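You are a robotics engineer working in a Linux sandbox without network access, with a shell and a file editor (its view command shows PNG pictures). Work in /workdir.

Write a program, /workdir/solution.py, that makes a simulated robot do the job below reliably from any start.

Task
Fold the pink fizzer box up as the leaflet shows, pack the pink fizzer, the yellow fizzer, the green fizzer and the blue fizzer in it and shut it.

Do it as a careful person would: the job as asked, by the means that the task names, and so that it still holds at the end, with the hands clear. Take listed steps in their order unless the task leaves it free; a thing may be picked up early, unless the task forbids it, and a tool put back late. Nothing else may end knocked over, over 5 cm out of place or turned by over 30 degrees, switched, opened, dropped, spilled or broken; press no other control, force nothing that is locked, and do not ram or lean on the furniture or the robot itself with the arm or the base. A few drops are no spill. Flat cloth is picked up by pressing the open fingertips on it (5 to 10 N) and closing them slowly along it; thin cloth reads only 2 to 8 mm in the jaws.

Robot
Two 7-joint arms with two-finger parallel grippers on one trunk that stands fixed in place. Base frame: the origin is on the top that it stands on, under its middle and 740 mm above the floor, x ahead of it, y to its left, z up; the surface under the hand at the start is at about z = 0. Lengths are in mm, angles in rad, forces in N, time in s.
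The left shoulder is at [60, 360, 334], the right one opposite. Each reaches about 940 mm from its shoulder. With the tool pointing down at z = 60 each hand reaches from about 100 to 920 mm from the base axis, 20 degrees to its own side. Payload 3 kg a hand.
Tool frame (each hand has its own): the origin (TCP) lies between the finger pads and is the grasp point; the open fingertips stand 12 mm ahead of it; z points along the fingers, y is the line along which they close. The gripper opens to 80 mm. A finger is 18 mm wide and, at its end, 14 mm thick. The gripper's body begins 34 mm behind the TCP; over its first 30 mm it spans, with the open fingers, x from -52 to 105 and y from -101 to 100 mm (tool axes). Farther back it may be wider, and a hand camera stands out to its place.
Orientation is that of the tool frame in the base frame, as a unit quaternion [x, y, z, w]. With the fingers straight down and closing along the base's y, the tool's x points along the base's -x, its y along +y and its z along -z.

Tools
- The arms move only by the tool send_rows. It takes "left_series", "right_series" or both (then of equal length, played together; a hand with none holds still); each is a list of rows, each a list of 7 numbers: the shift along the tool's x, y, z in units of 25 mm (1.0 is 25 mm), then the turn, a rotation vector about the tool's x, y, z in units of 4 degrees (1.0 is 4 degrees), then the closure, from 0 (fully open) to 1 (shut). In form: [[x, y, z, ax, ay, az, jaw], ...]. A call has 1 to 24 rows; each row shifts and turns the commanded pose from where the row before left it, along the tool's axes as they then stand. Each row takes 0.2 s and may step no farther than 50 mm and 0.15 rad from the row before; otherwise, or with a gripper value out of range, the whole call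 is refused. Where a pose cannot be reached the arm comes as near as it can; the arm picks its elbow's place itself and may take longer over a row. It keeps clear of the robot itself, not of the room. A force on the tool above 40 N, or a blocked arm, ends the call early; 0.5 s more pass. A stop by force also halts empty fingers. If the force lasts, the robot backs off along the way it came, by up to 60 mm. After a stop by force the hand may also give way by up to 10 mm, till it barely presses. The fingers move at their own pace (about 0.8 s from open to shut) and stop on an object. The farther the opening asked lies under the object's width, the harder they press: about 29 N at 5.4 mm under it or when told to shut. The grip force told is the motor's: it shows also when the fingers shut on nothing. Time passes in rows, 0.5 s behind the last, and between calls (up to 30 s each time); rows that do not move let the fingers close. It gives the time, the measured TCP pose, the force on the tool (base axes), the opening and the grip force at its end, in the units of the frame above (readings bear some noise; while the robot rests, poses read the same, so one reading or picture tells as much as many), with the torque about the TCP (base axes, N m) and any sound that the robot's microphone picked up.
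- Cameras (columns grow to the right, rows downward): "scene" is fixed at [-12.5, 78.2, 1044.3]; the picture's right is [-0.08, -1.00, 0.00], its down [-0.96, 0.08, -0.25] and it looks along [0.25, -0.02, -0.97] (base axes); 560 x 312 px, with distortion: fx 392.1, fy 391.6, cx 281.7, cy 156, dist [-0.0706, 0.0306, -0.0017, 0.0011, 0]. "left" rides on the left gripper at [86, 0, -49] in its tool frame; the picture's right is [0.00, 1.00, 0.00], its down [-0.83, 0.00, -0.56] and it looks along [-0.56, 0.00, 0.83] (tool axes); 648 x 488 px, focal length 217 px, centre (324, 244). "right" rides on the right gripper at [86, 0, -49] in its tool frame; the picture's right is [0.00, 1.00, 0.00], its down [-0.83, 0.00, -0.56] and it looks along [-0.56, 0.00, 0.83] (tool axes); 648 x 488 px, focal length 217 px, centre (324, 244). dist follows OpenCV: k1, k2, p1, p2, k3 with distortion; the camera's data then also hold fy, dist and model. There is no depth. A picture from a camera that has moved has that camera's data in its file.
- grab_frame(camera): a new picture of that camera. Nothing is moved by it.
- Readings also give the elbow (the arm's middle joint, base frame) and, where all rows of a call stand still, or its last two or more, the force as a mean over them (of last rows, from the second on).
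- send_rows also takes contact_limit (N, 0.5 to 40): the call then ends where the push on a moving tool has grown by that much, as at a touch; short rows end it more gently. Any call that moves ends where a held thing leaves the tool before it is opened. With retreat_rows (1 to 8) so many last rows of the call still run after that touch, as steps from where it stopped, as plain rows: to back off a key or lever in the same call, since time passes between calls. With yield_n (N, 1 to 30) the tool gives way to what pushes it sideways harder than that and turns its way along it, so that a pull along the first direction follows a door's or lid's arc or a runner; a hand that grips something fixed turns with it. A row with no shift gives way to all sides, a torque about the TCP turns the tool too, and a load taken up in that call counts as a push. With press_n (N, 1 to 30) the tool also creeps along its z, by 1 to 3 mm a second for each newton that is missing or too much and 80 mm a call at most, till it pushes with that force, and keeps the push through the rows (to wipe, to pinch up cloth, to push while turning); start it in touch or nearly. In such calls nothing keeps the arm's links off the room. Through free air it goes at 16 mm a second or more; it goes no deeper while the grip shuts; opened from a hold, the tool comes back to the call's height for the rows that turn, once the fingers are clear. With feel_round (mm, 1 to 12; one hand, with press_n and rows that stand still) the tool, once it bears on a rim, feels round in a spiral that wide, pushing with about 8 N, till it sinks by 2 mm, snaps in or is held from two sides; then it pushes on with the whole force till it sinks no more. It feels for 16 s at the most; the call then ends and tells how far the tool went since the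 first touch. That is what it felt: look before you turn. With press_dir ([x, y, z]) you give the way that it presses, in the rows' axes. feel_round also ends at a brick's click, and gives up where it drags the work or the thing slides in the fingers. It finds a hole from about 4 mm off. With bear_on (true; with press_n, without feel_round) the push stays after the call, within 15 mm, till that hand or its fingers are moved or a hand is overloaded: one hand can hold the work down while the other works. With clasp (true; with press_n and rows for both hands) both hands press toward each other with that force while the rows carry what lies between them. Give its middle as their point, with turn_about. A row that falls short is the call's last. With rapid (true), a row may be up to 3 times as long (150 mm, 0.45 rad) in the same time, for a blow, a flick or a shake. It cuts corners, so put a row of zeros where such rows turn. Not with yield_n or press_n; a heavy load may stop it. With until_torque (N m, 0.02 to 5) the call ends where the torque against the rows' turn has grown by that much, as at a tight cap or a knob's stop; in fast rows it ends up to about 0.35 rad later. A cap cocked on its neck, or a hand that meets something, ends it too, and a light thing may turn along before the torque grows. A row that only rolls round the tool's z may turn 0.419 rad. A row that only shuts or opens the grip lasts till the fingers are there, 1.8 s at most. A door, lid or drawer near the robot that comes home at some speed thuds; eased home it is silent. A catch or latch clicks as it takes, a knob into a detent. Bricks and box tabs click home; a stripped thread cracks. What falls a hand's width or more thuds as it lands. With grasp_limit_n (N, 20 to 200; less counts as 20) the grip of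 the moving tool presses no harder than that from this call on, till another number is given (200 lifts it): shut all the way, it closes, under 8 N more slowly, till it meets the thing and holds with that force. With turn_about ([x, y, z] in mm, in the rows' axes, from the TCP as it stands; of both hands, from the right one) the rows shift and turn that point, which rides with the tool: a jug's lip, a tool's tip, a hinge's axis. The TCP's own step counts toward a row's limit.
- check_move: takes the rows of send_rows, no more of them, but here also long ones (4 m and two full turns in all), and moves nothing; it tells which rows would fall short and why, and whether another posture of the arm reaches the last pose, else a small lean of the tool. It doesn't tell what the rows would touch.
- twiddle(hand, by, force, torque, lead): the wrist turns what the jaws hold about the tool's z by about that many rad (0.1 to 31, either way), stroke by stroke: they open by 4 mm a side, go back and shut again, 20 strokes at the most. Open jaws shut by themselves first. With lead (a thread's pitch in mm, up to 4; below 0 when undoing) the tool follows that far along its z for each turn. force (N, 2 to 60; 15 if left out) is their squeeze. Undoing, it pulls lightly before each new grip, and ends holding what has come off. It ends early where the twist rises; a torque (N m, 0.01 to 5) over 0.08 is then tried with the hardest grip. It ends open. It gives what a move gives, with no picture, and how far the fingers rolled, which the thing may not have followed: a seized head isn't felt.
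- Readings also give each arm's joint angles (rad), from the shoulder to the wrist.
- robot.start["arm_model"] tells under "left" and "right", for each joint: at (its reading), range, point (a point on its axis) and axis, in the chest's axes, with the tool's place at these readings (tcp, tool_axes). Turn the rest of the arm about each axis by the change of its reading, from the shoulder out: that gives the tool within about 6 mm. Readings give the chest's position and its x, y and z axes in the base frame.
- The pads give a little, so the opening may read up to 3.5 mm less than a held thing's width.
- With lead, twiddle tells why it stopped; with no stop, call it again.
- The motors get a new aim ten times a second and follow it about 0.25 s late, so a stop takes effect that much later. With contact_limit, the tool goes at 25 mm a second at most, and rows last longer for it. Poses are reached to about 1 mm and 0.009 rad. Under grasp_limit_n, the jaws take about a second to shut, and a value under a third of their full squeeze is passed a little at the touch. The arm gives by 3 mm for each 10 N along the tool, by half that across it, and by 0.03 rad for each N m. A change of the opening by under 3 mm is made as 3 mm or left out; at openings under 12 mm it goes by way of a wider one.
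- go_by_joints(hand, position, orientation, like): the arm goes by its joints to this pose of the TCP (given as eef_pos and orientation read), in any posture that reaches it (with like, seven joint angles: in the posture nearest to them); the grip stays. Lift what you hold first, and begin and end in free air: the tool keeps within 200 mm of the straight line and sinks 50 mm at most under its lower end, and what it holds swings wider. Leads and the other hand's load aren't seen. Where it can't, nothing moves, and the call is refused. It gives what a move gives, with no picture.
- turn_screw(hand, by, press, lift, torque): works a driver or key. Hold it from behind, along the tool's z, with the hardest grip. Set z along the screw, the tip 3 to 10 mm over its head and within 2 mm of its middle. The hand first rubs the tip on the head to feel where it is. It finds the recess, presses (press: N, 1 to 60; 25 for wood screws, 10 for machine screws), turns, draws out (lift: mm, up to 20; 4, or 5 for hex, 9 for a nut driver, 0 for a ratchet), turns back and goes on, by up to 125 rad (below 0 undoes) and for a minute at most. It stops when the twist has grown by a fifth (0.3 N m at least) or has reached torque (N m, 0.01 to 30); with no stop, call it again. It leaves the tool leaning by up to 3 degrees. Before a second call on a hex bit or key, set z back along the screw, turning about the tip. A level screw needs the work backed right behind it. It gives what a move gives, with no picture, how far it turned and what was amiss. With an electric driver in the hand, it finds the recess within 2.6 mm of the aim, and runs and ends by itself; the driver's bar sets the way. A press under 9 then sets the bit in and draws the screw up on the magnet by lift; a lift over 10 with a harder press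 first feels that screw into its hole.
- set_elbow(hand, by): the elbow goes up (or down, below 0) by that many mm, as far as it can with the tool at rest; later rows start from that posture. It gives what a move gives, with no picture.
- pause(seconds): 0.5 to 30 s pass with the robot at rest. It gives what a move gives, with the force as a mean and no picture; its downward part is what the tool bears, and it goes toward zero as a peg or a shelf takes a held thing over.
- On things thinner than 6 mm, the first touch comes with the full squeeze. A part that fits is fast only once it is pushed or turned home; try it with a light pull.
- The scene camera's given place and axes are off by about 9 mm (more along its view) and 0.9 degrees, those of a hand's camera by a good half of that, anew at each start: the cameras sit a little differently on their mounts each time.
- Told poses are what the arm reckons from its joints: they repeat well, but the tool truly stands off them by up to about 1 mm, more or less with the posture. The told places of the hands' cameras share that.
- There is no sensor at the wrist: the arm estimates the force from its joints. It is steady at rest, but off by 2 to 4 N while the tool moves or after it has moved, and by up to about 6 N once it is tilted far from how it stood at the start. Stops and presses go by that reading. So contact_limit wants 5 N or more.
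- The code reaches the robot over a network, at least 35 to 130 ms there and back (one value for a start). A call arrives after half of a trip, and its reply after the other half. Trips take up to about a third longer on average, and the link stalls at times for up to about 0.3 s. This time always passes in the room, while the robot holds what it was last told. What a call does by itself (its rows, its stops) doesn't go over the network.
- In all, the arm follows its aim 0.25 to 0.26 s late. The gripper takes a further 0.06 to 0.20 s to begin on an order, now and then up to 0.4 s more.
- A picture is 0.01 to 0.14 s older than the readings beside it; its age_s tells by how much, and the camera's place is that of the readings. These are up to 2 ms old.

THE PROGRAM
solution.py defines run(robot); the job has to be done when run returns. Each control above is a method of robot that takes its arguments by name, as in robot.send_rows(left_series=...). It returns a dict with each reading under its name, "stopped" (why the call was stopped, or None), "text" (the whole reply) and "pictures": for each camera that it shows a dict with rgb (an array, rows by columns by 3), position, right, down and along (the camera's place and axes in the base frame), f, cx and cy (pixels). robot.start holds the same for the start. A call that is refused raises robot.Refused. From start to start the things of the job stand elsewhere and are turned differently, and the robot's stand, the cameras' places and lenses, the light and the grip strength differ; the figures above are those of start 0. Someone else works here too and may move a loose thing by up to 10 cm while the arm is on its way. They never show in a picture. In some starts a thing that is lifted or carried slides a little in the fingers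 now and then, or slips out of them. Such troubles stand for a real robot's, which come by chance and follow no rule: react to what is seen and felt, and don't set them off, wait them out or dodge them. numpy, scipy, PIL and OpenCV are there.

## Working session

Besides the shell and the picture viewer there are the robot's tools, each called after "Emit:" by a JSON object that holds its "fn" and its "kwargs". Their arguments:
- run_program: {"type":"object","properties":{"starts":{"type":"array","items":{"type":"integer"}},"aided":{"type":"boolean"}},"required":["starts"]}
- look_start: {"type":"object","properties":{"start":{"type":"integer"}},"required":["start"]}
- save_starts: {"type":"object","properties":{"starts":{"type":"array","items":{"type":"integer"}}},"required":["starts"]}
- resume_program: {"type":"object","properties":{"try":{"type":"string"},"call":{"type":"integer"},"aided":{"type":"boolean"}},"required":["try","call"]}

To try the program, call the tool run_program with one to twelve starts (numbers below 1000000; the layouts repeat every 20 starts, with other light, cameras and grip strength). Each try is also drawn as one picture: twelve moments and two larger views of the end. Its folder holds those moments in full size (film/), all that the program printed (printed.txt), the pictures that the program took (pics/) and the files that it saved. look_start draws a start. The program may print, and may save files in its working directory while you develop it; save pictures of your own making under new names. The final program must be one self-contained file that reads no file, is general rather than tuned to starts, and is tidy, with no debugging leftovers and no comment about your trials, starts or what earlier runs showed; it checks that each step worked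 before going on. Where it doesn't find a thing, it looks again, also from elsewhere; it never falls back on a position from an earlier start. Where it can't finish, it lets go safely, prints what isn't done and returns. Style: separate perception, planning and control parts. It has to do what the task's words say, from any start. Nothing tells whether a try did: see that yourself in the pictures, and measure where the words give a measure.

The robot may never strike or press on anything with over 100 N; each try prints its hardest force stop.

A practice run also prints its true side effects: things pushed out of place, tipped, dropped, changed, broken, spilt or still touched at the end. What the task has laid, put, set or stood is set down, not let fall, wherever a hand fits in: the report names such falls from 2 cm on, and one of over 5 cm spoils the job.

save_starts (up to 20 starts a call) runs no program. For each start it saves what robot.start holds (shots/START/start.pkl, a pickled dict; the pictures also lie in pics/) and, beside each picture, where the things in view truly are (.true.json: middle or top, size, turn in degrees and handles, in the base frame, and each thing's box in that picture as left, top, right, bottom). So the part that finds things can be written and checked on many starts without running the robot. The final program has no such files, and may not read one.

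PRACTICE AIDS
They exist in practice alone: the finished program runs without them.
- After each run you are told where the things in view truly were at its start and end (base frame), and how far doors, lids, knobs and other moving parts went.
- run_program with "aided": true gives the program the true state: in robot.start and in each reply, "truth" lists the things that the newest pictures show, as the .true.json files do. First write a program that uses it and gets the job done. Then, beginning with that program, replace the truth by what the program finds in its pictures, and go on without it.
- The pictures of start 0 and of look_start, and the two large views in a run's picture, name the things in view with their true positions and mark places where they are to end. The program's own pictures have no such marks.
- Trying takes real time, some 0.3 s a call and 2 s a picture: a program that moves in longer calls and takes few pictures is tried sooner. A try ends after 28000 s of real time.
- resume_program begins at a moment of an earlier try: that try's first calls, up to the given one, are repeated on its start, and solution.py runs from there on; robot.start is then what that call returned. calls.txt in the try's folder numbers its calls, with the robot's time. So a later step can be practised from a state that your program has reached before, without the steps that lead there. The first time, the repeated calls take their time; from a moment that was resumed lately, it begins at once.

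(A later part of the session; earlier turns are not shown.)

Emit:
{"fn": "run_program", "kwargs": {"starts": [41,45,55,37,22,30,40,49], "aided": true}}

```text
start 41: the program ran to its end; ended at 336 s after 178 calls; force stops 1, the hardest at 40 N; side effects: fizzer tray was pushed out of place; picture: runs/107_start41/film.png
truly, at the start (base frame, mm): pink fizzer box middle [313.0, -117.0, 2.0], turned 25.0 degrees; pink fizzer middle [204.0, 296.0, 13.0], turned -60.0 degrees; pink fizzer box inside top [313.0, -116.0, 3.0], turned 25.0 degrees; yellow fizzer middle [242.0, 231.0, 13.0], turned -60.0 degrees; green fizzer middle [269.0, 335.0, 13.0], turned -60.0 degrees; blue fizzer middle [308.0, 269.0, 13.0], turned -60.0 degrees; fizzer box leaflet middle [572.0, 153.0, 133.0], turned -87.0 degrees; fizzer tray middle [256.0, 283.0, 6.0], turned -60.0 degrees; pink fizzer box right side middle [407.0, -73.0, 2.0], turned to 0.0 degrees (shut 90.0, open 0.0); pink fizzer box right back ear middle [366.0, 13.0, 2.0], turned to 0.0 degrees (shut 90.0, open 0.0); pink fizzer box right front ear middle [448.0, -161.0, 2.0], turned to -0.0 degrees (shut 90.0, open 0.0); pink fizzer box right lid wing middle [316.0, 94.0, 2.0], turned to 0.0 degrees (shut 90.0, open 0.0)
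truly, at the end (base frame, mm): pink fizzer box middle [251.0, -162.0, 2.0], turned 8.0 degrees; pink fizzer middle [282.0, 259.0, 13.0], turned -74.0 degrees; pink fizzer box inside top [251.0, -160.0, 3.0], turned 8.0 degrees; yellow fizzer middle [304.0, 186.0, 13.0], turned -74.0 degrees; green fizzer middle [355.0, 280.0, 13.0], turned -74.0 degrees; blue fizzer middle [376.0, 207.0, 13.0], turned -74.0 degrees; pink fizzer box right side middle [335.0, -150.0, 23.0], turned to 80.3 degrees (shut 90.0, open 0.0); pink fizzer box right front ear middle [350.0, -247.0, 23.0], turned to -1.3 degrees (shut 90.0, open 0.0); pink fizzer box left side middle [150.0, -177.0, 9.0], turned to 20.3 degrees (shut 90.0, open 0.0); pink fizzer box right back ear middle [322.0, -56.0, 23.0], turned to -1.3 degrees (shut 90.0, open 0.0); pink fizzer box left front ear middle [164.0, -273.0, 9.0], turned to 0.0 degrees (shut 90.0, open 0.0); pink fizzer box left back ear middle [137.0, -82.0, 9.0], turned to 0.0 degrees (shut 90.0, open 0.0); pink fizzer box front wall middle [265.0, -257.0, 2.0], turned to 0.1 degrees (shut 90.0, open 0.0); pink fizzer box back wall middle [237.0, -67.0, 2.0], turned to -0.0 degrees (shut 90.0, open 0.0); pink fizzer box wall top middle [268.0, -282.0, 2.0], turned to 0.0 degrees (shut 90.0, open 0.0); pink fizzer box inner wall middle [272.0, -306.0, 2.0], turned to 0.0 degrees (shut 90.0, open 0.0)
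truly, parts that move: pink fizzer box right side turns from 90 (shut) to 0 (open) degrees: 0 at the start, -0.1 to 135.8 on the way, 80.3 at the end; pink fizzer box right back ear turns from 90 (shut) to 0 (open) degrees: 0 at the start, -1.9 to 0.1 on the way, -1.3 at the end; pink fizzer box right front ear turns from 90 (shut) to 0 (open) degrees: -0 at the start, -1.8 to -0 on the way, -1.3 at the end; pink fizzer box right lid wing turns from 90 (shut) to 0 (open) degrees: 0 at the start, 0 to 0 on the way, 0 at the end; pink fizzer box lid flap turns from 90 (shut) to 0 (open) degrees: 0 at the start, 0 to 0 on the way, -0 at the end; pink fizzer box lid turns from 90 (shut) to 0 (open) degrees: 0 at the start, 0 to 0 on the way, 0 at the end; pink fizzer box back wall turns from 90 (shut) to 0 (open) degrees: -0 at the start, -0 to 0.1 on the way, -0 at the end; pink fizzer box inner wall turns from 90 (shut) to 0 (open) degrees: 0 at the start, 0 to 0 on the way, 0 at the end
While folding the right side up: left hand out of reach, approached as far as the arm can: row 7 (row 7: the arm would meet the other arm; short by 13.0 mm and 0.0 rad)
While folding the right side up: stopped in row 14 (right hand): the force on the tool passed its limit at 40 N (the readings are from after the stop); the commanded pose is now the measured one
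Stopped, because there is no clear way for the arms. Not done: the sides are not folded up; the ears are not turned in; the front wall is not latched; the lid's wings and flap are not folded; the fizzers are not all packed; the lid is not shut.

start 45: the program ran to its end; ended at 548 s after 293 calls; force stops 1, the hardest at 40 N; side effects: none; picture: runs/107_start45/film.png
truly, at the start (base frame, mm): pink fizzer box middle [275.0, -85.0, 2.0], turned -117.0 degrees; pink fizzer middle [184.0, 283.0, 13.0], turned -51.0 degrees; pink fizzer box inside top [277.0, -86.0, 3.0], turned -117.0 degrees; yellow fizzer middle [233.0, 225.0, 13.0], turned -51.0 degrees; green fizzer middle [243.0, 332.0, 13.0], turned -51.0 degrees; blue fizzer middle [291.0, 273.0, 13.0], turned -51.0 degrees; fizzer box leaflet middle [570.0, 179.0, 133.0], turned -92.0 degrees; pink fizzer box left back ear middle [407.0, -36.0, 2.0], turned to 0.0 degrees (shut 90.0, open 0.0); pink fizzer box left lid wing middle [486.0, -87.0, 2.0], turned to 0.0 degrees (shut 90.0, open 0.0); pink fizzer box left side middle [322.0, 7.0, 2.0], turned to 0.0 degrees (shut 90.0, open 0.0); pink fizzer box lid middle [441.0, -169.0, 2.0], turned to 0.0 degrees (shut 90.0, open 0.0); pink fizzer box back wall middle [361.0, -128.0, 2.0], turned to -0.0 degrees (shut 90.0, open 0.0); fizzer tray middle [238.0, 278.0, 6.0], turned -51.0 degrees; pink fizzer box lid flap middle [518.0, -208.0, 2.0], turned to 0.0 degrees (shut 90.0, open 0.0); pink fizzer box left front ear middle [235.0, 51.0, 2.0], turned to -0.0 degrees (shut 90.0, open 0.0); pink fizzer box right lid wing middle [401.0, -253.0, 2.0], turned to 0.0 degrees (shut 90.0, open 0.0)
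truly, at the end (base frame, mm): pink fizzer box middle [313.0, -190.0, 2.0], turned -176.0 degrees; pink fizzer middle [184.0, 283.0, 13.0], turned -51.0 degrees; pink fizzer box inside top [314.0, -192.0, 3.0], turned -176.0 degrees; yellow fizzer middle [233.0, 225.0, 13.0], turned -51.0 degrees; green fizzer middle [243.0, 332.0, 13.0], turned -51.0 degrees; blue fizzer middle [291.0, 273.0, 13.0], turned -51.0 degrees; pink fizzer box left side middle [415.0, -183.0, 10.0], turned to 22.9 degrees (shut 90.0, open 0.0); pink fizzer box left back ear middle [421.0, -278.0, 10.0], turned to 0.0 degrees (shut 90.0, open 0.0); pink fizzer box back wall middle [320.0, -286.0, 2.0], turned to -0.0 degrees (shut 90.0, open 0.0); fizzer box leaflet middle [570.0, 179.0, 133.0], turned -92.0 degrees; pink fizzer box left front ear middle [408.0, -85.0, 10.0], turned to 0.0 degrees (shut 90.0, open 0.0); pink fizzer box right side middle [228.0, -196.0, 23.0], turned to 77.8 degrees (shut 90.0, open 0.0); pink fizzer box right back ear middle [234.0, -291.0, 22.0], turned to 0.0 degrees (shut 90.0, open 0.0); pink fizzer box front wall middle [307.0, -95.0, 2.0], turned to 0.1 degrees (shut 90.0, open 0.0); pink fizzer box left lid wing middle [420.0, -372.0, 2.0], turned to 0.1 degrees (shut 90.0, open 0.0); pink fizzer box wall top middle [305.0, -70.0, 2.0], turned to 0.0 degrees (shut 90.0, open 0.0)
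truly, parts that move: pink fizzer box left back ear turns from 90 (shut) to 0 (open) degrees: 0 at the start, 0 to 0 on the way, 0 at the end; pink fizzer box left lid wing turns from 90 (shut) to 0 (open) degrees: 0 at the start, 0 to 0.1 on the way, 0.1 at the end; pink fizzer box left side turns from 90 (shut) to 0 (open) degrees: 0 at the start, -0.1 to 48.3 on the way, 22.9 at the end; pink fizzer box lid turns from 90 (shut) to 0 (open) degrees: 0 at the start, 0 to 0.1 on the way, -0 at the end; pink fizzer box back wall turns from 90 (shut) to 0 (open) degrees: -0 at the start, -0.1 to 0.3 on the way, -0 at the end; pink fizzer box lid flap turns from 90 (shut) to 0 (open) degrees: 0 at the start, 0 to 0 on the way, 0 at the end; pink fizzer box left front ear turns from 90 (shut) to 0 (open) degrees: -0 at the start, -0 to -0 on the way, 0 at the end; pink fizzer box right lid wing turns from 90 (shut) to 0 (open) degrees: 0 at the start, 0 to 0.1 on the way, 0.1 at the end
While folding the left side up: there is no clear way for the arms
While folding the left side up: there is no clear way for the arms
While folding the right side up: stopped in row 4 (left hand): the force on the tool passed its limit at 40 N (the readings are from after the stop); the commanded pose is now the measured one
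Stopped, because folding the left side up did not work. Not done: the sides are not folded up; the ears are not turned in; the front wall is not latched; the lid's wings and flap are not folded; the fizzers are not all packed; the lid is not shut.

start 55: the program ran to its end; ended at 1584 s after 828 calls; force stops 1, the hardest at 40 N; side effects: none; picture: runs/107_start55/film.png
truly, at the start (base frame, mm): pink fizzer box middle [282.0, 145.0, 2.0], turned -114.0 degrees; pink fizzer middle [206.0, 662.0, 13.0], turned -125.0 degrees; pink fizzer box inside top [284.0, 144.0, 3.0], turned -114.0 degrees; yellow fizzer middle [162.0, 600.0, 13.0], turned -125.0 degrees; green fizzer middle [268.0, 618.0, 13.0], turned -125.0 degrees; blue fizzer middle [224.0, 556.0, 13.0], turned -125.0 degrees; pink fizzer box lid flap middle [531.0, 34.0, 3.0], turned to 0.0 degrees (shut 90.0, open 0.0); pink fizzer box lid middle [452.0, 69.0, 2.0], turned to 0.3 degrees (shut 90.0, open 0.0); pink fizzer box right lid wing middle [417.0, -17.0, 2.0], turned to -0.0 degrees (shut 90.0, open 0.0); pink fizzer box left lid wing middle [493.0, 153.0, 2.0], turned to -0.0 degrees (shut 90.0, open 0.0); purple t-shirt middle [576.0, -122.0, 31.0], its own corners (two of the hem, then the upper outer ends) [[544.0, -133.0, 9.0], [570.0, -140.0, 1.0], [634.0, -208.0, 1.0], [549.0, -22.0, 1.0]], the middle of its top edge [620.0, -105.0, 2.0], 21% lying open; pink fizzer box back wall middle [370.0, 106.0, 2.0], turned to 0.2 degrees (shut 90.0, open 0.0); pink fizzer box right back ear middle [327.0, 12.0, 2.0], turned to 0.0 degrees (shut 90.0, open 0.0); pink fizzer box left back ear middle [411.0, 200.0, 2.0], turned to 0.0 degrees (shut 90.0, open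 0.0); fizzer tray middle [215.0, 609.0, 6.0], turned -125.0 degrees; pink fizzer box right side middle [240.0, 51.0, 2.0], turned to -0.0 degrees (shut 90.0, open 0.0)
truly, at the end (base frame, mm): pink fizzer box middle [288.0, -115.0, 2.0], turned -157.0 degrees; pink fizzer middle [206.0, 662.0, 13.0], turned -125.0 degrees; pink fizzer box inside top [288.0, -117.0, 3.0], turned -157.0 degrees; yellow fizzer middle [162.0, 600.0, 13.0], turned -125.0 degrees; green fizzer middle [268.0, 618.0, 13.0], turned -125.0 degrees; blue fizzer middle [224.0, 556.0, 13.0], turned -125.0 degrees; pink fizzer box lid flap middle [364.0, -295.0, 147.0], turned to 60.2 degrees (shut 90.0, open 0.0); pink fizzer box left lid wing middle [415.0, -218.0, 93.0], turned to 89.7 degrees (shut 90.0, open 0.0); pink fizzer box lid middle [348.0, -257.0, 80.0], turned to 6.2 degrees (shut 90.0, open 0.0); pink fizzer box right lid wing middle [272.0, -278.0, 93.0], turned to 85.8 degrees (shut 90.0, open 0.0); pink fizzer box left back ear middle [368.0, -159.0, 23.0], turned to 88.0 degrees (shut 90.0, open 0.0); pink fizzer box back wall middle [323.0, -198.0, 16.0], turned to 40.8 degrees (shut 90.0, open 0.0); pink fizzer box right back ear middle [262.0, -202.0, 23.0], turned to 91.0 degrees (shut 90.0, open 0.0); pink fizzer box left side middle [363.0, -83.0, 23.0], turned to 89.8 degrees (shut 90.0, open 0.0); pink fizzer box wall top middle [260.0, -50.0, 45.0], turned to 87.6 degrees (shut 90.0, open 0.0); purple t-shirt middle [569.0, -110.0, 27.0], its own corners (two of the hem, then the upper outer ends) [[541.0, -130.0, 6.0], [569.0, -138.0, 1.0], [634.0, -208.0, 1.0], [523.0, -21.0, 1.0]], the middle of its top edge [617.0, -103.0, 2.0], 22% lying open
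truly, parts that move: pink fizzer box lid flap turns from 90 (shut) to 0 (open) degrees: 0 at the start, -2.3 to 103.3 on the way, 60.2 at the end; pink fizzer box lid turns from 90 (shut) to 0 (open) degrees: 0.3 at the start, -0.1 to 18.4 on the way, 6.2 at the end; pink fizzer box right lid wing turns from 90 (shut) to 0 (open) degrees: -0 at the start, -0.1 to 145 on the way, 85.8 at the end; pink fizzer box left lid wing turns from 90 (shut) to 0 (open) degrees: -0 at the start, -0.7 to 151 on the way, 89.7 at the end; pink fizzer box back wall turns from 90 (shut) to 0 (open) degrees: 0.2 at the start, -1.6 to 84.7 on the way, 40.8 at the end; pink fizzer box right back ear turns from 90 (shut) to 0 (open) degrees: 0 at the start, 0 to 154.7 on the way, 91 at the end; pink fizzer box left back ear turns from 90 (shut) to 0 (open) degrees: 0 at the start, -7.6 to 148.1 on the way, 88 at the end; pink fizzer box right side turns from 90 (shut) to 0 (open) degrees: -0 at the start, -0.1 to 133.4 on the way, 88.9 at the end
While folding the right side up: stopped in row 10 (left hand): the force on the tool passed its limit at 40 N (the readings are from after the stop); the commanded pose is now the measured one
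While folding the left lid wing up: the left lid wing slipped off the pad
While packing the pink fizzer: the pink fizzer is no longer where it was
While packing the pink fizzer: the pink fizzer is no longer where it was
While packing the pink fizzer: the pink fizzer is no longer where it was
While packing the pink fizzer: the pink fizzer is no longer where it was
While packing the pink fizzer: the pink fizzer is no longer where it was
Stopped, because no place was found where the arms have room. Not done: the fizzers are not all packed; the lid is not shut.

start 37: the program ran to its end; ended at 1396 s after 702 calls; force stops 1, the hardest at 42 N; side effects: none; picture: runs/107_start37/film.png
truly, at the start (base frame, mm): pink fizzer box middle [325.0, -126.0, 2.0], turned 110.0 degrees; pink fizzer middle [398.0, 326.0, 13.0], turned -180.0 degrees; yellow fizzer middle [322.0, 326.0, 13.0], turned -180.0 degrees; green fizzer middle [398.0, 250.0, 13.0], turned -180.0 degrees; blue fizzer middle [322.0, 250.0, 13.0], turned -180.0 degrees; fizzer box leaflet middle [575.0, 168.0, 133.0], turned -92.0 degrees; fizzer tray middle [360.0, 288.0, 6.0], turned -180.0 degrees; pink fizzer box inner wall middle [462.0, -77.0, 2.0], turned to 0.0 degrees (shut 90.0, open 0.0); pink fizzer box wall top middle [439.0, -85.0, 2.0], turned to -0.0 degrees (shut 90.0, open 0.0); pink fizzer box right front ear middle [382.0, 4.0, 2.0], turned to -0.0 degrees (shut 90.0, open 0.0); pink fizzer box front wall middle [415.0, -94.0, 2.0], turned to -0.0 degrees (shut 90.0, open 0.0); pink fizzer box left front ear middle [453.0, -190.0, 2.0], turned to -0.0 degrees (shut 90.0, open 0.0)
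truly, at the end (base frame, mm): pink fizzer box middle [310.0, -89.0, 2.0], turned -170.0 degrees; pink fizzer box inside top [310.0, -91.0, 3.0], turned -170.0 degrees; pink fizzer box back wall middle [323.0, -163.0, 23.0], turned to 87.0 degrees (shut 90.0, open 0.0); pink fizzer box lid middle [311.0, -96.0, 45.0], turned to 92.4 degrees (shut 90.0, open 0.0); pink fizzer box wall top middle [297.0, -19.0, 45.0], turned to 85.9 degrees (shut 90.0, open 0.0); pink fizzer box left lid wing middle [386.0, -80.0, 29.0], turned to 91.4 degrees (shut 90.0, open 0.0); pink fizzer box left side middle [390.0, -74.0, 23.0], turned to 89.5 degrees (shut 90.0, open 0.0); pink fizzer box front wall middle [296.0, -16.0, 23.0], turned to 89.3 degrees (shut 90.0, open 0.0); pink fizzer box lid flap middle [299.0, -27.0, 29.0], turned to 87.0 degrees (shut 90.0, open 0.0); fizzer box leaflet middle [575.0, 168.0, 133.0], turned -92.0 degrees; pink fizzer box inner wall middle [298.0, -23.0, 24.0], turned to 93.1 degrees (shut 90.0, open 0.0); fizzer tray middle [360.0, 288.0, 6.0], turned -180.0 degrees; pink fizzer box right side middle [229.0, -103.0, 23.0], turned to 89.4 degrees (shut 90.0, open 0.0); purple t-shirt middle [573.0, -419.0, 27.0], its own corners (two of the hem, then the upper outer ends) [[545.0, -433.0, 7.0], [570.0, -440.0, 1.0], [634.0, -508.0, 1.0], [551.0, -321.0, 2.0]], the middle of its top edge [619.0, -405.0, 2.0], 22% lying open
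truly, parts that move: pink fizzer box inner wall turns from 90 (shut) to 0 (open) degrees: 0 at the start, 0 to 110.9 on the way, 93.1 at the end; pink fizzer box wall top turns from 90 (shut) to 0 (open) degrees: -0 at the start, -0 to 98 on the way, 85.9 at the end; pink fizzer box right front ear turns from 90 (shut) to 0 (open) degrees: -0 at the start, -0.7 to 145.6 on the way, 89.5 at the end; pink fizzer box front wall turns from 90 (shut) to 0 (open) degrees: -0 at the start, -0.1 to 91.4 on the way, 89.3 at the end; pink fizzer box left front ear turns from 90 (shut) to 0 (open) degrees: -0 at the start, -10.7 to 145.4 on the way, 89.5 at the end; pink fizzer box left side turns from 90 (shut) to 0 (open) degrees: 0 at the start, -0.1 to 141.3 on the way, 89.5 at the end; pink fizzer box left back ear turns from 90 (shut) to 0 (open) degrees: 0 at the start, -11.1 to 143.4 on the way, 89.3 at the end; pink fizzer box back wall turns from 90 (shut) to 0 (open) degrees: -0 at the start, -1.5 to 90.6 on the way, 87 at the end
While shoving the blank to where the arms have room: left hand out of reach, approached as far as the arm can: row 9 (row 9: the arm would meet the robot's body; short by 5.0 mm and 0.0 rad)
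While shoving the blank to where the arms have room: left hand out of reach, approached as far as the arm can: row 3 (row 3: the arm would meet the robot's body; short by 5.0 mm and 0.0 rad)
While folding the right side up: stopped in row 11 (left hand): the force on the tool passed its limit at 42 N (the readings are from after the stop); the commanded pose is now the measured one
While packing the yellow fizzer: the yellow fizzer is no longer where it was
The box is folded, packed and shut.

start 22: the program ran to its end; ended at 1425 s after 741 calls; force stops 1, the hardest at 40 N; side effects: none; picture: runs/107_start22/film.png
truly, at the start (base frame, mm): pink fizzer box middle [314.0, -41.0, 2.0], turned -126.0 degrees; pink fizzer middle [286.0, 306.0, 13.0], turned 44.0 degrees; pink fizzer box inside top [315.0, -42.0, 3.0], turned -126.0 degrees; yellow fizzer middle [340.0, 359.0, 13.0], turned 44.0 degrees; green fizzer middle [233.0, 361.0, 13.0], turned 44.0 degrees; blue fizzer middle [288.0, 414.0, 13.0], turned 44.0 degrees; fizzer tray middle [287.0, 360.0, 6.0], turned 44.0 degrees; fizzer box leaflet middle [592.0, 205.0, 133.0], turned -92.0 degrees; pink fizzer box left lid wing middle [521.0, -77.0, 2.0], turned to 0.0 degrees (shut 90.0, open 0.0); pink fizzer box left back ear middle [451.0, -14.0, 2.0], turned to 0.0 degrees (shut 90.0, open 0.0); pink fizzer box lid flap middle [534.0, -202.0, 2.0], turned to 0.0 degrees (shut 90.0, open 0.0); pink fizzer box lid middle [464.0, -151.0, 2.0], turned to 0.0 degrees (shut 90.0, open 0.0); pink fizzer box left side middle [375.0, 42.0, 2.0], turned to 0.0 degrees (shut 90.0, open 0.0); pink fizzer box back wall middle [391.0, -97.0, 2.0], turned to -0.0 degrees (shut 90.0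, open 0.0)
truly, at the end (base frame, mm): pink fizzer box middle [312.0, -95.0, 2.0], turned -170.0 degrees; pink fizzer box inside top [312.0, -96.0, 3.0], turned -170.0 degrees; pink fizzer box back wall middle [324.0, -169.0, 23.0], turned to 87.0 degrees (shut 90.0, open 0.0); pink fizzer box lid middle [313.0, -102.0, 45.0], turned to 92.5 degrees (shut 90.0, open 0.0); pink fizzer box left lid wing middle [388.0, -86.0, 29.0], turned to 91.9 degrees (shut 90.0, open 0.0); pink fizzer box wall top middle [300.0, -25.0, 45.0], turned to 88.0 degrees (shut 90.0, open 0.0); pink fizzer box left side middle [392.0, -81.0, 23.0], turned to 89.6 degrees (shut 90.0, open 0.0); pink fizzer box front wall middle [299.0, -21.0, 23.0], turned to 89.3 degrees (shut 90.0, open 0.0); pink fizzer box lid flap middle [301.0, -33.0, 28.0], turned to 86.8 degrees (shut 90.0, open 0.0); pink fizzer box inner wall middle [300.0, -28.0, 24.0], turned to 91.1 degrees (shut 90.0, open 0.0); fizzer box leaflet middle [592.0, 205.0, 133.0], turned -92.0 degrees; pink fizzer box right side middle [231.0, -108.0, 23.0], turned to 89.4 degrees (shut 90.0, open 0.0); fizzer tray middle [282.0, 357.0, 6.0], turned 42.0 degrees; purple t-shirt middle [625.0, -370.0, 30.0], its own corners (two of the hem, then the upper outer ends) [[594.0, -383.0, 8.0], [620.0, -390.0, 1.0], [684.0, -458.0, 1.0], [599.0, -272.0, 2.0]], the middle of its top edge [670.0, -355.0, 2.0], 22% lying open
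truly, parts that move: pink fizzer box left lid wing turns from 90 (shut) to 0 (open) degrees: 0 at the start, -0.1 to 154 on the way, 91.9 at the end; pink fizzer box left back ear turns from 90 (shut) to 0 (open) degrees: 0 at the start, -8.7 to 156.3 on the way, 89.5 at the end; pink fizzer box lid flap turns from 90 (shut) to 0 (open) degrees: 0 at the start, 0 to 121.4 on the way, 86.8 at the end; pink fizzer box lid turns from 90 (shut) to 0 (open) degrees: 0 at the start, -0.1 to 92.5 on the way, 92.5 at the end; pink fizzer box left side turns from 90 (shut) to 0 (open) degrees: 0 at the start, -0.1 to 140.2 on the way, 89.6 at the end; pink fizzer box back wall turns from 90 (shut) to 0 (open) degrees: -0 at the start, -1.3 to 90.7 on the way, 87 at the end; pink fizzer box right lid wing turns from 90 (shut) to 0 (open) degrees: 0 at the start, -0.9 to 155.6 on the way, 92.4 at the end; pink fizzer box right back ear turns from 90 (shut) to 0 (open) degrees: 0 at the start, -0.5 to 153.3 on the way, 89.4 at the end
While folding the right side up: stopped in row 4 (left hand): the force on the tool passed its limit at 40 N (the readings are from after the stop); the commanded pose is now the measured one
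While packing the green fizzer: the green fizzer is not in the fingers
The box is folded, packed and shut.

start 30: the program ran to its end; ended at 471 s after 253 calls; force stops 2, the hardest at 40 N; side effects: none; picture: runs/107_start30/film.png
truly, at the start (base frame, mm): pink fizzer box middle [318.0, -70.0, 2.0], turned -134.0 degrees; pink fizzer middle [304.0, 262.0, 13.0], turned -67.0 degrees; pink fizzer box inside top [319.0, -72.0, 3.0], turned -134.0 degrees; yellow fizzer middle [334.0, 192.0, 13.0], turned -67.0 degrees; green fizzer middle [373.0, 292.0, 13.0], turned -67.0 degrees; blue fizzer middle [403.0, 222.0, 13.0], turned -67.0 degrees; pink fizzer box left lid wing middle [518.0, -136.0, 2.0], turned to 0.0 degrees (shut 90.0, open 0.0); pink fizzer box left back ear middle [458.0, -63.0, 2.0], turned to 0.0 degrees (shut 90.0, open 0.0); fizzer box leaflet middle [604.0, 176.0, 133.0], turned -90.0 degrees; pink fizzer box lid middle [451.0, -201.0, 2.0], turned to 0.0 degrees (shut 90.0, open 0.0); pink fizzer box lid flap middle [513.0, -261.0, 2.0], turned to 0.0 degrees (shut 90.0, open 0.0); pink fizzer box back wall middle [387.0, -137.0, 2.0], turned to -0.0 degrees (shut 90.0, open 0.0); pink fizzer box left side middle [390.0, 3.0, 2.0], turned to 0.0 degrees (shut 90.0, open 0.0); pink fizzer box right lid wing middle [388.0, -269.0, 2.0], turned to 0.0 degrees (shut 90.0, open 0.0); pink fizzer box right back ear middle [314.0, -210.0, 2.0], turned to 0.0 degrees (shut 90.0, open 0.0); fizzer tray middle [354.0, 242.0, 6.0], turned -67.0 degrees
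truly, at the end (base frame, mm): pink fizzer box middle [300.0, -225.0, 2.0], turned -178.0 degrees; pink fizzer middle [304.0, 262.0, 13.0], turned -67.0 degrees; pink fizzer box inside top [301.0, -227.0, 3.0], turned -178.0 degrees; yellow fizzer middle [334.0, 192.0, 13.0], turned -67.0 degrees; green fizzer middle [373.0, 292.0, 13.0], turned -67.0 degrees; blue fizzer middle [403.0, 222.0, 13.0], turned -67.0 degrees; pink fizzer box left side middle [402.0, -222.0, 9.0], turned to 20.8 degrees (shut 90.0, open 0.0); pink fizzer box left front ear middle [399.0, -124.0, 9.0], turned to 0.5 degrees (shut 90.0, open 0.0); pink fizzer box left back ear middle [405.0, -317.0, 9.0], turned to 0.1 degrees (shut 90.0, open 0.0); fizzer tray middle [354.0, 242.0, 6.0], turned -67.0 degrees; pink fizzer box front wall middle [297.0, -130.0, 2.0], turned to 0.2 degrees (shut 90.0, open 0.0); pink fizzer box back wall middle [304.0, -321.0, 2.0], turned to 0.0 degrees (shut 90.0, open 0.0); pink fizzer box wall top middle [296.0, -105.0, 2.0], turned to -0.0 degrees (shut 90.0, open 0.0); fizzer box leaflet middle [604.0, 176.0, 133.0], turned -90.0 degrees; pink fizzer box inner wall middle [296.0, -80.0, 2.0], turned to -0.0 degrees (shut 90.0, open 0.0); pink fizzer box left lid wing middle [400.0, -411.0, 2.0], turned to 0.3 degrees (shut 90.0, open 0.0)
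truly, parts that move: pink fizzer box left lid wing turns from 90 (shut) to 0 (open) degrees: 0 at the start, -0.1 to 0.3 on the way, 0.3 at the end; pink fizzer box left back ear turns from 90 (shut) to 0 (open) degrees: 0 at the start, 0 to 0.1 on the way, 0.1 at the end; pink fizzer box lid turns from 90 (shut) to 0 (open) degrees: 0 at the start, 0 to 0 on the way, 0 at the end; pink fizzer box lid flap turns from 90 (shut) to 0 (open) degrees: 0 at the start, 0 to 0 on the way, 0 at the end; pink fizzer box back wall turns from 90 (shut) to 0 (open) degrees: -0 at the start, -0 to 0.4 on the way, 0 at the end; pink fizzer box left side turns from 90 (shut) to 0 (open) degrees: 0 at the start, 0 to 49.3 on the way, 20.8 at the end; pink fizzer box right lid wing turns from 90 (shut) to 0 (open) degrees: 0 at the start, 0 to 0 on the way, 0 at the end; pink fizzer box right back ear turns from 90 (shut) to 0 (open) degrees: 0 at the start, 0 to 0.1 on the way, 0.1 at the end
While folding the left side up: left hand out of reach, approached as far as the arm can: row 7 (row 7: the arm would meet the robot's body; short by 16.0 mm and 0.0 rad)
While folding the right side up: stopped in row 11 (right hand): the force on the tool passed its limit at 40 N (the readings are from after the stop); the commanded pose is now the measured one
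While folding the right side up: stopped in row 12 (right hand): the force on the tool passed its limit at 40 N (the readings are from after the stop); the commanded pose is now the measured one
Stopped, because no place was found where the arms have room. Not done: the sides are not folded up; the ears are not turned in; the front wall is not latched; the lid's wings and flap are not folded; the fizzers are not all packed; the lid is not shut.

start 40: the program ran to its end; ended at 187 s after 93 calls; force stops 0; side effects: fizzer tray was pushed out of place; picture: runs/107_start40/film.png
truly, at the start (base frame, mm): pink fizzer box middle [265.0, -109.0, 2.0], turned 48.0 degrees; pink fizzer middle [311.0, 288.0, 13.0], turned 170.0 degrees; pink fizzer box inside top [264.0, -108.0, 3.0], turned 48.0 degrees; yellow fizzer middle [236.0, 302.0, 13.0], turned 170.0 degrees; green fizzer middle [298.0, 214.0, 13.0], turned 170.0 degrees; fizzer box leaflet middle [563.0, 171.0, 133.0], turned -86.0 degrees; pink fizzer box right front ear middle [407.0, -98.0, 2.0], turned to -0.0 degrees (shut 90.0, open 0.0); pink fizzer box right side middle [334.0, -32.0, 2.0], turned to 0.0 degrees (shut 90.0, open 0.0); pink fizzer box wall top middle [355.0, -190.0, 2.0], turned to -0.0 degrees (shut 90.0, open 0.0); pink fizzer box front wall middle [336.0, -173.0, 2.0], turned to -0.0 degrees (shut 90.0, open 0.0); pink fizzer box inner wall middle [373.0, -206.0, 2.0], turned to 0.0 degrees (shut 90.0, open 0.0); fizzer tray middle [267.0, 258.0, 6.0], turned 170.0 degrees
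truly, at the end (base frame, mm): pink fizzer box middle [281.0, 149.0, 2.0], turned 104.0 degrees; pink fizzer middle [268.0, 392.0, 13.0], turned -166.0 degrees; pink fizzer box inside top [280.0, 149.0, 3.0], turned 104.0 degrees; yellow fizzer middle [195.0, 375.0, 13.0], turned -166.0 degrees; green fizzer middle [285.0, 319.0, 13.0], turned -166.0 degrees; blue fizzer middle [213.0, 302.0, 13.0], turned -165.0 degrees; pink fizzer box front wall middle [374.0, 173.0, 2.0], turned to 0.0 degrees (shut 90.0, open 0.0); pink fizzer box wall top middle [398.0, 179.0, 2.0], turned to -0.0 degrees (shut 90.0, open 0.0); pink fizzer box left front ear middle [402.0, 74.0, 2.0], turned to -0.0 degrees (shut 90.0, open 0.0); pink fizzer box left side middle [307.0, 49.0, 2.0], turned to -0.1 degrees (shut 90.0, open 0.0); pink fizzer box inner wall middle [422.0, 185.0, 2.0], turned to -0.0 degrees (shut 90.0, open 0.0); pink fizzer box right front ear middle [350.0, 273.0, 2.0], turned to 0.1 degrees (shut 90.0, open 0.0); pink fizzer box right side middle [256.0, 249.0, 2.0], turned to -0.1 degrees (shut 90.0, open 0.0); pink fizzer box back wall middle [189.0, 125.0, 2.0], turned to -0.1 degrees (shut 90.0, open 0.0); pink fizzer box left back ear middle [215.0, 26.0, 2.0], turned to 0.0 degrees (shut 90.0, open 0.0); pink fizzer box right back ear middle [164.0, 225.0, 2.0], turned to 0.0 degrees (shut 90.0, open 0.0)
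truly, parts that move: pink fizzer box right front ear turns from 90 (shut) to 0 (open) degrees: -0 at the start, -0 to 0.1 on the way, 0.1 at the end; pink fizzer box right side turns from 90 (shut) to 0 (open) degrees: 0 at the start, -0.1 to 0 on the way, -0.1 at the end; pink fizzer box wall top turns from 90 (shut) to 0 (open) degrees: -0 at the start, -0 to -0 on the way, -0 at the end; pink fizzer box front wall turns from 90 (shut) to 0 (open) degrees: -0 at the start, -0.1 to -0 on the way, 0 at the end; pink fizzer box inner wall turns from 90 (shut) to 0 (open) degrees: 0 at the start, 0 to 0 on the way, -0 at the end; pink fizzer box left front ear turns from 90 (shut) to 0 (open) degrees: -0 at the start, -0 to 0.3 on the way, -0 at the end; pink fizzer box left side turns from 90 (shut) to 0 (open) degrees: 0 at the start, -0.1 to 0 on the way, -0.1 at the end; pink fizzer box right lid wing turns from 90 (shut) to 0 (open) degrees: 0 at the start, 0 to 0 on the way, 0 at the end
Stopped, because no place was found where the arms have room. Not done: the sides are not folded up; the ears are not turned in; the front wall is not latched; the lid's wings and flap are not folded; the fizzers are not all packed; the lid is not shut.

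start 49: the program ran to its end; ended at 1493 s after 771 calls; force stops 4, the hardest at 41 N; side effects: none; picture: runs/107_start49/film.png
truly, at the start (base frame, mm): pink fizzer box middle [286.0, -79.0, 2.0], turned 140.0 degrees; pink fizzer middle [256.0, 281.0, 13.0], turned -2.0 degrees; pink fizzer box inside top [285.0, -80.0, 3.0], turned 140.0 degrees; yellow fizzer middle [332.0, 278.0, 13.0], turned -2.0 degrees; green fizzer middle [259.0, 357.0, 13.0], turned -2.0 degrees; blue fizzer middle [335.0, 354.0, 13.0], turned -2.0 degrees; fizzer box leaflet middle [534.0, 269.0, 133.0], turned -84.0 degrees; pink fizzer box inner wall middle [380.0, 33.0, 2.0], turned to 0.0 degrees (shut 90.0, open 0.0); pink fizzer box left front ear middle [428.0, -70.0, 2.0], turned to -0.0 degrees (shut 90.0, open 0.0); pink fizzer box wall top middle [364.0, 14.0, 2.0], turned to -0.0 degrees (shut 90.0, open 0.0); fizzer tray middle [296.0, 318.0, 6.0], turned -2.0 degrees; pink fizzer box front wall middle [348.0, -5.0, 2.0], turned to -0.0 degrees (shut 90.0, open 0.0); pink fizzer box left side middle [365.0, -145.0, 2.0], turned to 0.0 degrees (shut 90.0, open 0.0); pink fizzer box right front ear middle [271.0, 63.0, 2.0], turned to -0.0 degrees (shut 90.0, open 0.0); pink fizzer box right side middle [207.0, -12.0, 2.0], turned to 0.0 degrees (shut 90.0, open 0.0); pink fizzer box left back ear middle [304.0, -218.0, 2.0], turned to 0.0 degrees (shut 90.0, open 0.0)
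truly, at the end (base frame, mm): pink fizzer box middle [333.0, 10.0, 2.0], turned 171.0 degrees; pink fizzer middle [256.0, 281.0, 13.0], turned -2.0 degrees; pink fizzer box inside top [333.0, 9.0, 3.0], turned 171.0 degrees; yellow fizzer middle [332.0, 278.0, 13.0], turned -2.0 degrees; green fizzer middle [259.0, 357.0, 13.0], turned -2.0 degrees; blue fizzer middle [335.0, 354.0, 13.0], turned -2.0 degrees; pink fizzer box wall top middle [344.0, 80.0, 45.0], turned to 87.1 degrees (shut 90.0, open 0.0); pink fizzer box front wall middle [345.0, 84.0, 23.0], turned to 89.3 degrees (shut 90.0, open 0.0); pink fizzer box inner wall middle [344.0, 77.0, 24.0], turned to 91.9 degrees (shut 90.0, open 0.0); pink fizzer box left lid wing middle [393.0, -191.0, 9.0], turned to 27.3 degrees (shut 90.0, open 0.0); pink fizzer box right side middle [252.0, 23.0, 23.0], turned to 88.9 degrees (shut 90.0, open 0.0); pink fizzer box left side middle [414.0, -3.0, 23.0], turned to 89.6 degrees (shut 90.0, open 0.0); pink fizzer box lid middle [303.0, -174.0, 2.0], turned to 0.0 degrees (shut 90.0, open 0.0); pink fizzer box left back ear middle [378.0, -69.0, 23.0], turned to 90.0 degrees (shut 90.0, open 0.0); pink fizzer box lid flap middle [289.0, -258.0, 2.0], turned to 0.4 degrees (shut 90.0, open 0.0); fizzer box leaflet middle [535.0, 269.0, 133.0], turned -84.0 degrees
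truly, parts that move: pink fizzer box inner wall turns from 90 (shut) to 0 (open) degrees: 0 at the start, 0 to 108.3 on the way, 91.9 at the end; pink fizzer box left front ear turns from 90 (shut) to 0 (open) degrees: -0 at the start, -10.1 to 144.9 on the way, 89.5 at the end; pink fizzer box wall top turns from 90 (shut) to 0 (open) degrees: -0 at the start, -0 to 98.2 on the way, 87.1 at the end; pink fizzer box front wall turns from 90 (shut) to 0 (open) degrees: -0 at the start, -0.1 to 90.7 on the way, 89.3 at the end; pink fizzer box left side turns from 90 (shut) to 0 (open) degrees: 0 at the start, 0 to 141.1 on the way, 89.6 at the end; pink fizzer box right front ear turns from 90 (shut) to 0 (open) degrees: -0 at the start, -3.1 to 144.8 on the way, 89.5 at the end; pink fizzer box right side turns from 90 (shut) to 0 (open) degrees: 0 at the start, 0 to 136.8 on the way, 88.9 at the end; pink fizzer box left back ear turns from 90 (shut) to 0 (open) degrees: 0 at the start, -10.5 to 152.7 on the way, 90 at the end
While folding the right side up: stopped in row 12 (right hand): the force on the tool passed its limit at 40 N (the readings are from after the stop); the commanded pose is now the measured one
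While folding the right lid wing up: stopped in row 14 (left hand): the force on the tool passed its limit at 41 N (the readings are from after the stop); the commanded pose is now the measured one
While folding the right lid wing up: stopped in row 12 (right hand): the force on the tool passed its limit at 40 N (the readings are from after the stop); the commanded pose is now the measured one
While folding the right lid wing up: the right lid wing slipped off the pad
While folding the right lid wing up: the right lid wing slipped off the pad
While folding the right lid wing up: the right lid wing slipped off the pad
While folding the right lid wing up: stopped in row 10 (left hand): the force on the tool passed its limit at 40 N (the readings are from after the stop); the commanded pose is now the measured one
Stopped, because folding the right lid wing up did not work. Not done: the lid's wings and flap are not folded; the fizzers are not all packed; the lid is not shut.
```

```bash
cd /workdir; sh dev/tr
```

```text
#### runs/107_start22
   HALT n=160 stopped in row 4 (left hand): the force on the tool passed its limit at 40 N (the readings
   TROUBLE stopped in row 4 (left hand): the force on the tool passed i
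  rocked l[-0.8  0.1 18.1] w12 F[-7 -6 -4] wt=71 iw=109 box=348,-209,3/171/1
   sight yellow [340. 352.  20.] 0.80
   sight green [234. 356.  20.] 0.69
   sight blue [328. 296.  20.] 0.38
   sight yellow [340. 352.  20.] 0.79
   sight green [234. 356.  20.] 0.68
   sight blue [252. 296.  20.] 0.34
   sight green [232. 350.  20.] 0.76
   sight blue [344. 310.  20.] 0.37
   TROUBLE the green fizzer is not in the fingers
   sight green [296. 350.  20.] 0.81
   sight blue [340. 306.  20.] 0.37
   sight green [294. 354.  20.] 0.85
   sight blue [338. 306.  20.] 0.37
#### runs/107_start30
   HALT n=158 left hand out of reach, approached as far as the arm can: row 7 (row 7: the arm would meet
   ! left hand: row 7 (row 7: the arm would meet the robot's body; short by 16.0 mm and 0.0 rad)
   TROUBLE left hand out of reach, approached as far as the arm can: ro
   HALT n=177 stopped in row 11 (right hand): the force on the tool passed its limit at 40 N (the readin
   TROUBLE stopped in row 11 (right hand): the force on the tool passed
   HALT n=197 stopped in row 12 (right hand): the force on the tool passed its limit at 40 N (the readin
   TROUBLE stopped in row 12 (right hand): the force on the tool passed
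GIVE UP no place was found where the arms have room
#### runs/107_start37
   HALT n=28 right hand out of reach, approached as far as the arm can: row 5 (row 5: joint 5, 6 at its
   ! right hand: row 5 (row 5: joint 5, 6 at its end (1 is at the shoulder); short by 29.0 mm and 0.0 rad)
   HALT n=30 right hand out of reach, approached as far as the arm can: row 1 (row 1: joint 5, 6 at its
   ! right hand: row 1 (row 1: joint 5, 6 at its end (1 is at the shoulder); short by 27.0 mm and 0.0 rad)
   HALT n=31 right hand out of reach, approached as far as the arm can: row 1 (row 1: joint 5, 6 at its
   ! right hand: row 1 (row 1: joint 5, 6 at its end (1 is at the shoulder); short by 25.0 mm and 0.0 rad)
   HALT n=33 right hand out of reach, approached as far as the arm can: row 1 (row 1: joint 5, 6 at its
   ! right hand: row 1 (row 1: joint 5, 6 at its end (1 is at the shoulder); short by 25.0 mm and 0.0 rad)
   HALT n=34 right hand out of reach, approached as far as the arm can: row 1 (row 1: joint 5, 6 at its
   ! right hand: row 1 (row 1: joint 5, 6 at its end (1 is at the shoulder); short by 25.0 mm and 0.0 rad)
   HALT n=36 right hand out of reach, approached as far as the arm can: row 1 (row 1: joint 5, 6 at its
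   ! right hand: row 1 (row 1: joint 5, 6 at its end (1 is at the shoulder); short by 24.0 mm and 0.0 rad)
   HALT n=49 right hand out of reach, approached as far as the arm can: row 4 (row 4: joint 5, 6 at its
   ! right hand: row 4 (row 4: joint 5, 6 at its end (1 is at the shoulder); short by 7.0 mm and 0.0 rad)
   HALT n=51 right hand out of reach, approached as far as the arm can: row 1 (row 1: joint 5, 6 at its
   ! right hand: row 1 (row 1: joint 5, 6 at its end (1 is at the shoulder); short by 29.0 mm and 0.0 rad)
   HALT n=52 right hand out of reach, approached as far as the arm can: row 1 (row 1: joint 5, 6 at its
   ! right hand: row 1 (row 1: joint 5, 6 at its end (1 is at the shoulder); short by 27.0 mm and 0.0 rad)
   HALT n=54 right hand out of reach, approached as far as the arm can: row 1 (row 1: joint 5, 6 at its
   ! right hand: row 1 (row 1: joint 5, 6 at its end (1 is at the shoulder); short by 26.0 mm and 0.0 rad)
   HALT n=55 right hand out of reach, approached as far as the arm can: row 1 (row 1: joint 5, 6 at its
   ! right hand: row 1 (row 1: joint 5, 6 at its end (1 is at the shoulder); short by 26.0 mm and 0.0 rad)
   HALT n=57 right hand out of reach, approached as far as the arm can: row 1 (row 1: joint 5, 6 at its
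   ! right hand: row 1 (row 1: joint 5, 6 at its end (1 is at the shoulder); short by 25.0 mm and 0.0 rad)
   HALT n=96 left hand out of reach, approached as far as the arm can: row 9 (row 9: the arm would meet
   ! left hand: row 9 (row 9: the arm would meet the robot's body; short by 5.0 mm and 0.0 rad)
   TROUBLE left hand out of reach, approached as far as the arm can: ro
   HALT n=110 left hand out of reach, approached as far as the arm can: row 3 (row 3: the arm would meet
   ! left hand: row 3 (row 3: the arm would meet the robot's body; short by 5.0 mm and 0.0 rad)
   TROUBLE left hand out of reach, approached as far as the arm can: ro
   HALT n=178 stopped in row 11 (left hand): the force on the tool passed its limit at 42 N (the reading
   TROUBLE stopped in row 11 (left hand): the force on the tool passed 
  rocked l[-1.5 -1.  19.1] w13 F[-6 -8 -3] wt=73 iw=99 box=339,-211,3/-177/1
  rocked l[-1.1 -1.1 18.5] w12 F[-4 -5 -2] iw=111 box=339,-211,2/-177/0
   TROUBLE the yellow fizzer is no longer where it was
#### runs/107_start40
GIVE UP no place was found where the arms have room
#### runs/107_start41
   HALT n=33 refused: it found no way there; nothing moved
   HALT n=35 refused: it found no way there; nothing moved
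   HALT n=38 left hand out of reach, approached as far as the arm can: row 7 (row 7: the arm would meet
   ! left hand: row 7 (row 7: the arm would meet the other arm; short by 13.0 mm and 0.0 rad)
   TROUBLE left hand out of reach, approached as far as the arm can: ro
   HALT n=115 stopped in row 14 (right hand): the force on the tool passed its limit at 40 N (the readin
   TROUBLE stopped in row 14 (right hand): the force on the tool passed
   HALT n=118 right hand out of reach, approached as far as the arm can: row 5 (row 5: joint 6, 7 at its
   ! right hand: row 5 (row 5: joint 6, 7 at its end (1 is at the shoulder); short by 18.0 mm and 0.0 rad)
   HALT n=120 right hand out of reach, approached as far as the arm can: row 1 (row 1: joint 6, 7 at its
   ! right hand: row 1 (row 1: joint 6, 7 at its end (1 is at the shoulder); short by 22.0 mm and 0.0 rad)
   HALT n=121 right hand out of reach, approached as far as the arm can: row 1 (row 1: joint 6, 7 at its
   ! right hand: row 1 (row 1: joint 6, 7 at its end (1 is at the shoulder); short by 21.0 mm and 0.0 rad)
   HALT n=123 right hand out of reach, approached as far as the arm can: row 1 (row 1: joint 6, 7 at its
   ! right hand: row 1 (row 1: joint 6, 7 at its end (1 is at the shoulder); short by 20.0 mm and 0.0 rad)
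   HALT n=124 right hand out of reach, approached as far as the arm can: row 1 (row 1: joint 6, 7 at its
   ! right hand: row 1 (row 1: joint 6, 7 at its end (1 is at the shoulder); short by 20.0 mm and 0.0 rad)
   HALT n=126 right hand out of reach, approached as far as the arm can: row 1 (row 1: joint 6, 7 at its
   ! right hand: row 1 (row 1: joint 6, 7 at its end (1 is at the shoulder); short by 19.0 mm and 0.0 rad)
   HALT n=170 refused: it found no way there; nothing moved
   HALT n=172 refused: it found no way there; nothing moved
   HALT n=174 refused: it found no way there; nothing moved
   HALT n=176 refused: it found no way there; nothing moved
GIVE UP there is no clear way for the arms
#### runs/107_start45
   HALT n=61 refused: it found no way there; nothing moved
   HALT n=63 refused: it found no way there; nothing moved
   HALT n=64 refused: it found no way there; nothing moved
   HALT n=65 refused: it found no way there; nothing moved
   HALT n=66 refused: it found no way there; nothing moved
   HALT n=67 refused: it found no way there; nothing moved
   HALT n=68 refused: it found no way there; nothing moved
   HALT n=69 refused: it found no way there; nothing moved
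   TROUBLE there is no clear way for the arms
   HALT n=114 refused: it found no way there; nothing moved
   HALT n=116 refused: it found no way there; nothing moved
   HALT n=161 refused: it found no way there; nothing moved
   HALT n=162 refused: it found no way there; nothing moved
   HALT n=163 refused: it found no way there; nothing moved
   HALT n=164 refused: it found no way there; nothing moved
   HALT n=165 refused: it found no way there; nothing moved
   HALT n=166 refused: it found no way there; nothing moved
   HALT n=167 refused: it found no way there; nothing moved
   HALT n=168 refused: it found no way there; nothing moved
   TROUBLE there is no clear way for the arms
   HALT n=267 stopped in row 4 (left hand): the force on the tool passed its limit at 40 N (the readings
   TROUBLE stopped in row 4 (left hand): the force on the tool passed i
GIVE UP folding the left side up did not work
#### runs/107_start49
   HALT n=119 stopped in row 12 (right hand): the force on the tool passed its limit at 40 N (the readin
   TROUBLE stopped in row 12 (right hand): the force on the tool passed
   HALT n=475 stopped in row 14 (left hand): the force on the tool passed its limit at 41 N (the reading
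   TROUBLE stopped in row 14 (left hand): the force on the tool passed 
   HALT n=524 stopped in row 12 (right hand): the force on the tool passed its limit at 40 N (the readin
   TROUBLE stopped in row 12 (right hand): the force on the tool passed
   TROUBLE the right lid wing slipped off the pad
   TROUBLE the right lid wing slipped off the pad
   TROUBLE the right lid wing slipped off the pad
   HALT n=747 stopped in row 10 (left hand): the force on the tool passed its limit at 40 N (the reading
   TROUBLE stopped in row 10 (left hand): the force on the tool passed 
GIVE UP folding the right lid wing up did not work
#### runs/107_start55
   HALT n=267 stopped in row 10 (left hand): the force on the tool passed its limit at 40 N (the reading
   TROUBLE stopped in row 10 (left hand): the force on the tool passed 
  rocked l[-1.5 -1.3 19.2] w13 F[-7 -1 -1] wt=73 iw=98 box=333,-195,3/174/1
  rocked l[-1.3 -1.  18.4] w12 F[-7 -4 -2] iw=111 box=332,-195,3/174/1
   TROUBLE the left lid wing slipped off the pad
   sight pink [ 320. -160.   20.] 0.81
   sight yellow [630. 206.  20.] 0.40
   sight green [ 80. 220.  20.] 0.11
   sight blue [ 80. 220.  20.] 0.38
   sight pink [516. 722.  20.] 0.75
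   TROUBLE the pink fizzer is no longer where it was
   sight pink [158. -38.  20.] 0.76
   sight yellow [574. 206.  20.] 0.40
   sight green [110. 190.  20.] 0.13
   sight blue [148. 124.  20.] 0.32
   sight pink [248. -54.  20.] 0.76
   TROUBLE the pink fizzer is no longer where it was
   sight pink [204. -78.  20.] 0.79
   sight yellow [634. 204.  20.] 0.37
   sight green [110. 192.  20.] 0.11
   sight blue [150. 126.  20.] 0.28
   sight pink [ 324. -182.   20.] 0.73
   TROUBLE the pink fizzer is no longer where it was
   sight pink [204. -78.  20.] 0.79
   sight yellow [248.  78.  20.] 0.36
   sight green [ 80. 234.  20.] 0.11
   sight blue [ 80. 232.  20.] 0.34
   sight pink [ 324. -182.   20.] 0.73
   TROUBLE the pink fizzer is no longer where it was
   sight pink [202. -80.  20.] 0.79
   sight yellow [622. 152.  20.] 0.40
   sight green [ 78. 228.  20.] 0.13
   sight blue [120. 176.  20.] 0.30
   sight pink [ 324. -182.   20.] 0.71
   TROUBLE the pink fizzer is no longer where it was
   sight pink [202. -80.  20.] 0.80
   sight yellow [620. 198.  20.] 0.40
   sight green [ 80. 222.  20.] 0.10
   sight blue [ 80. 226.  20.] 0.36
GIVE UP no place was found where the arms have room
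```

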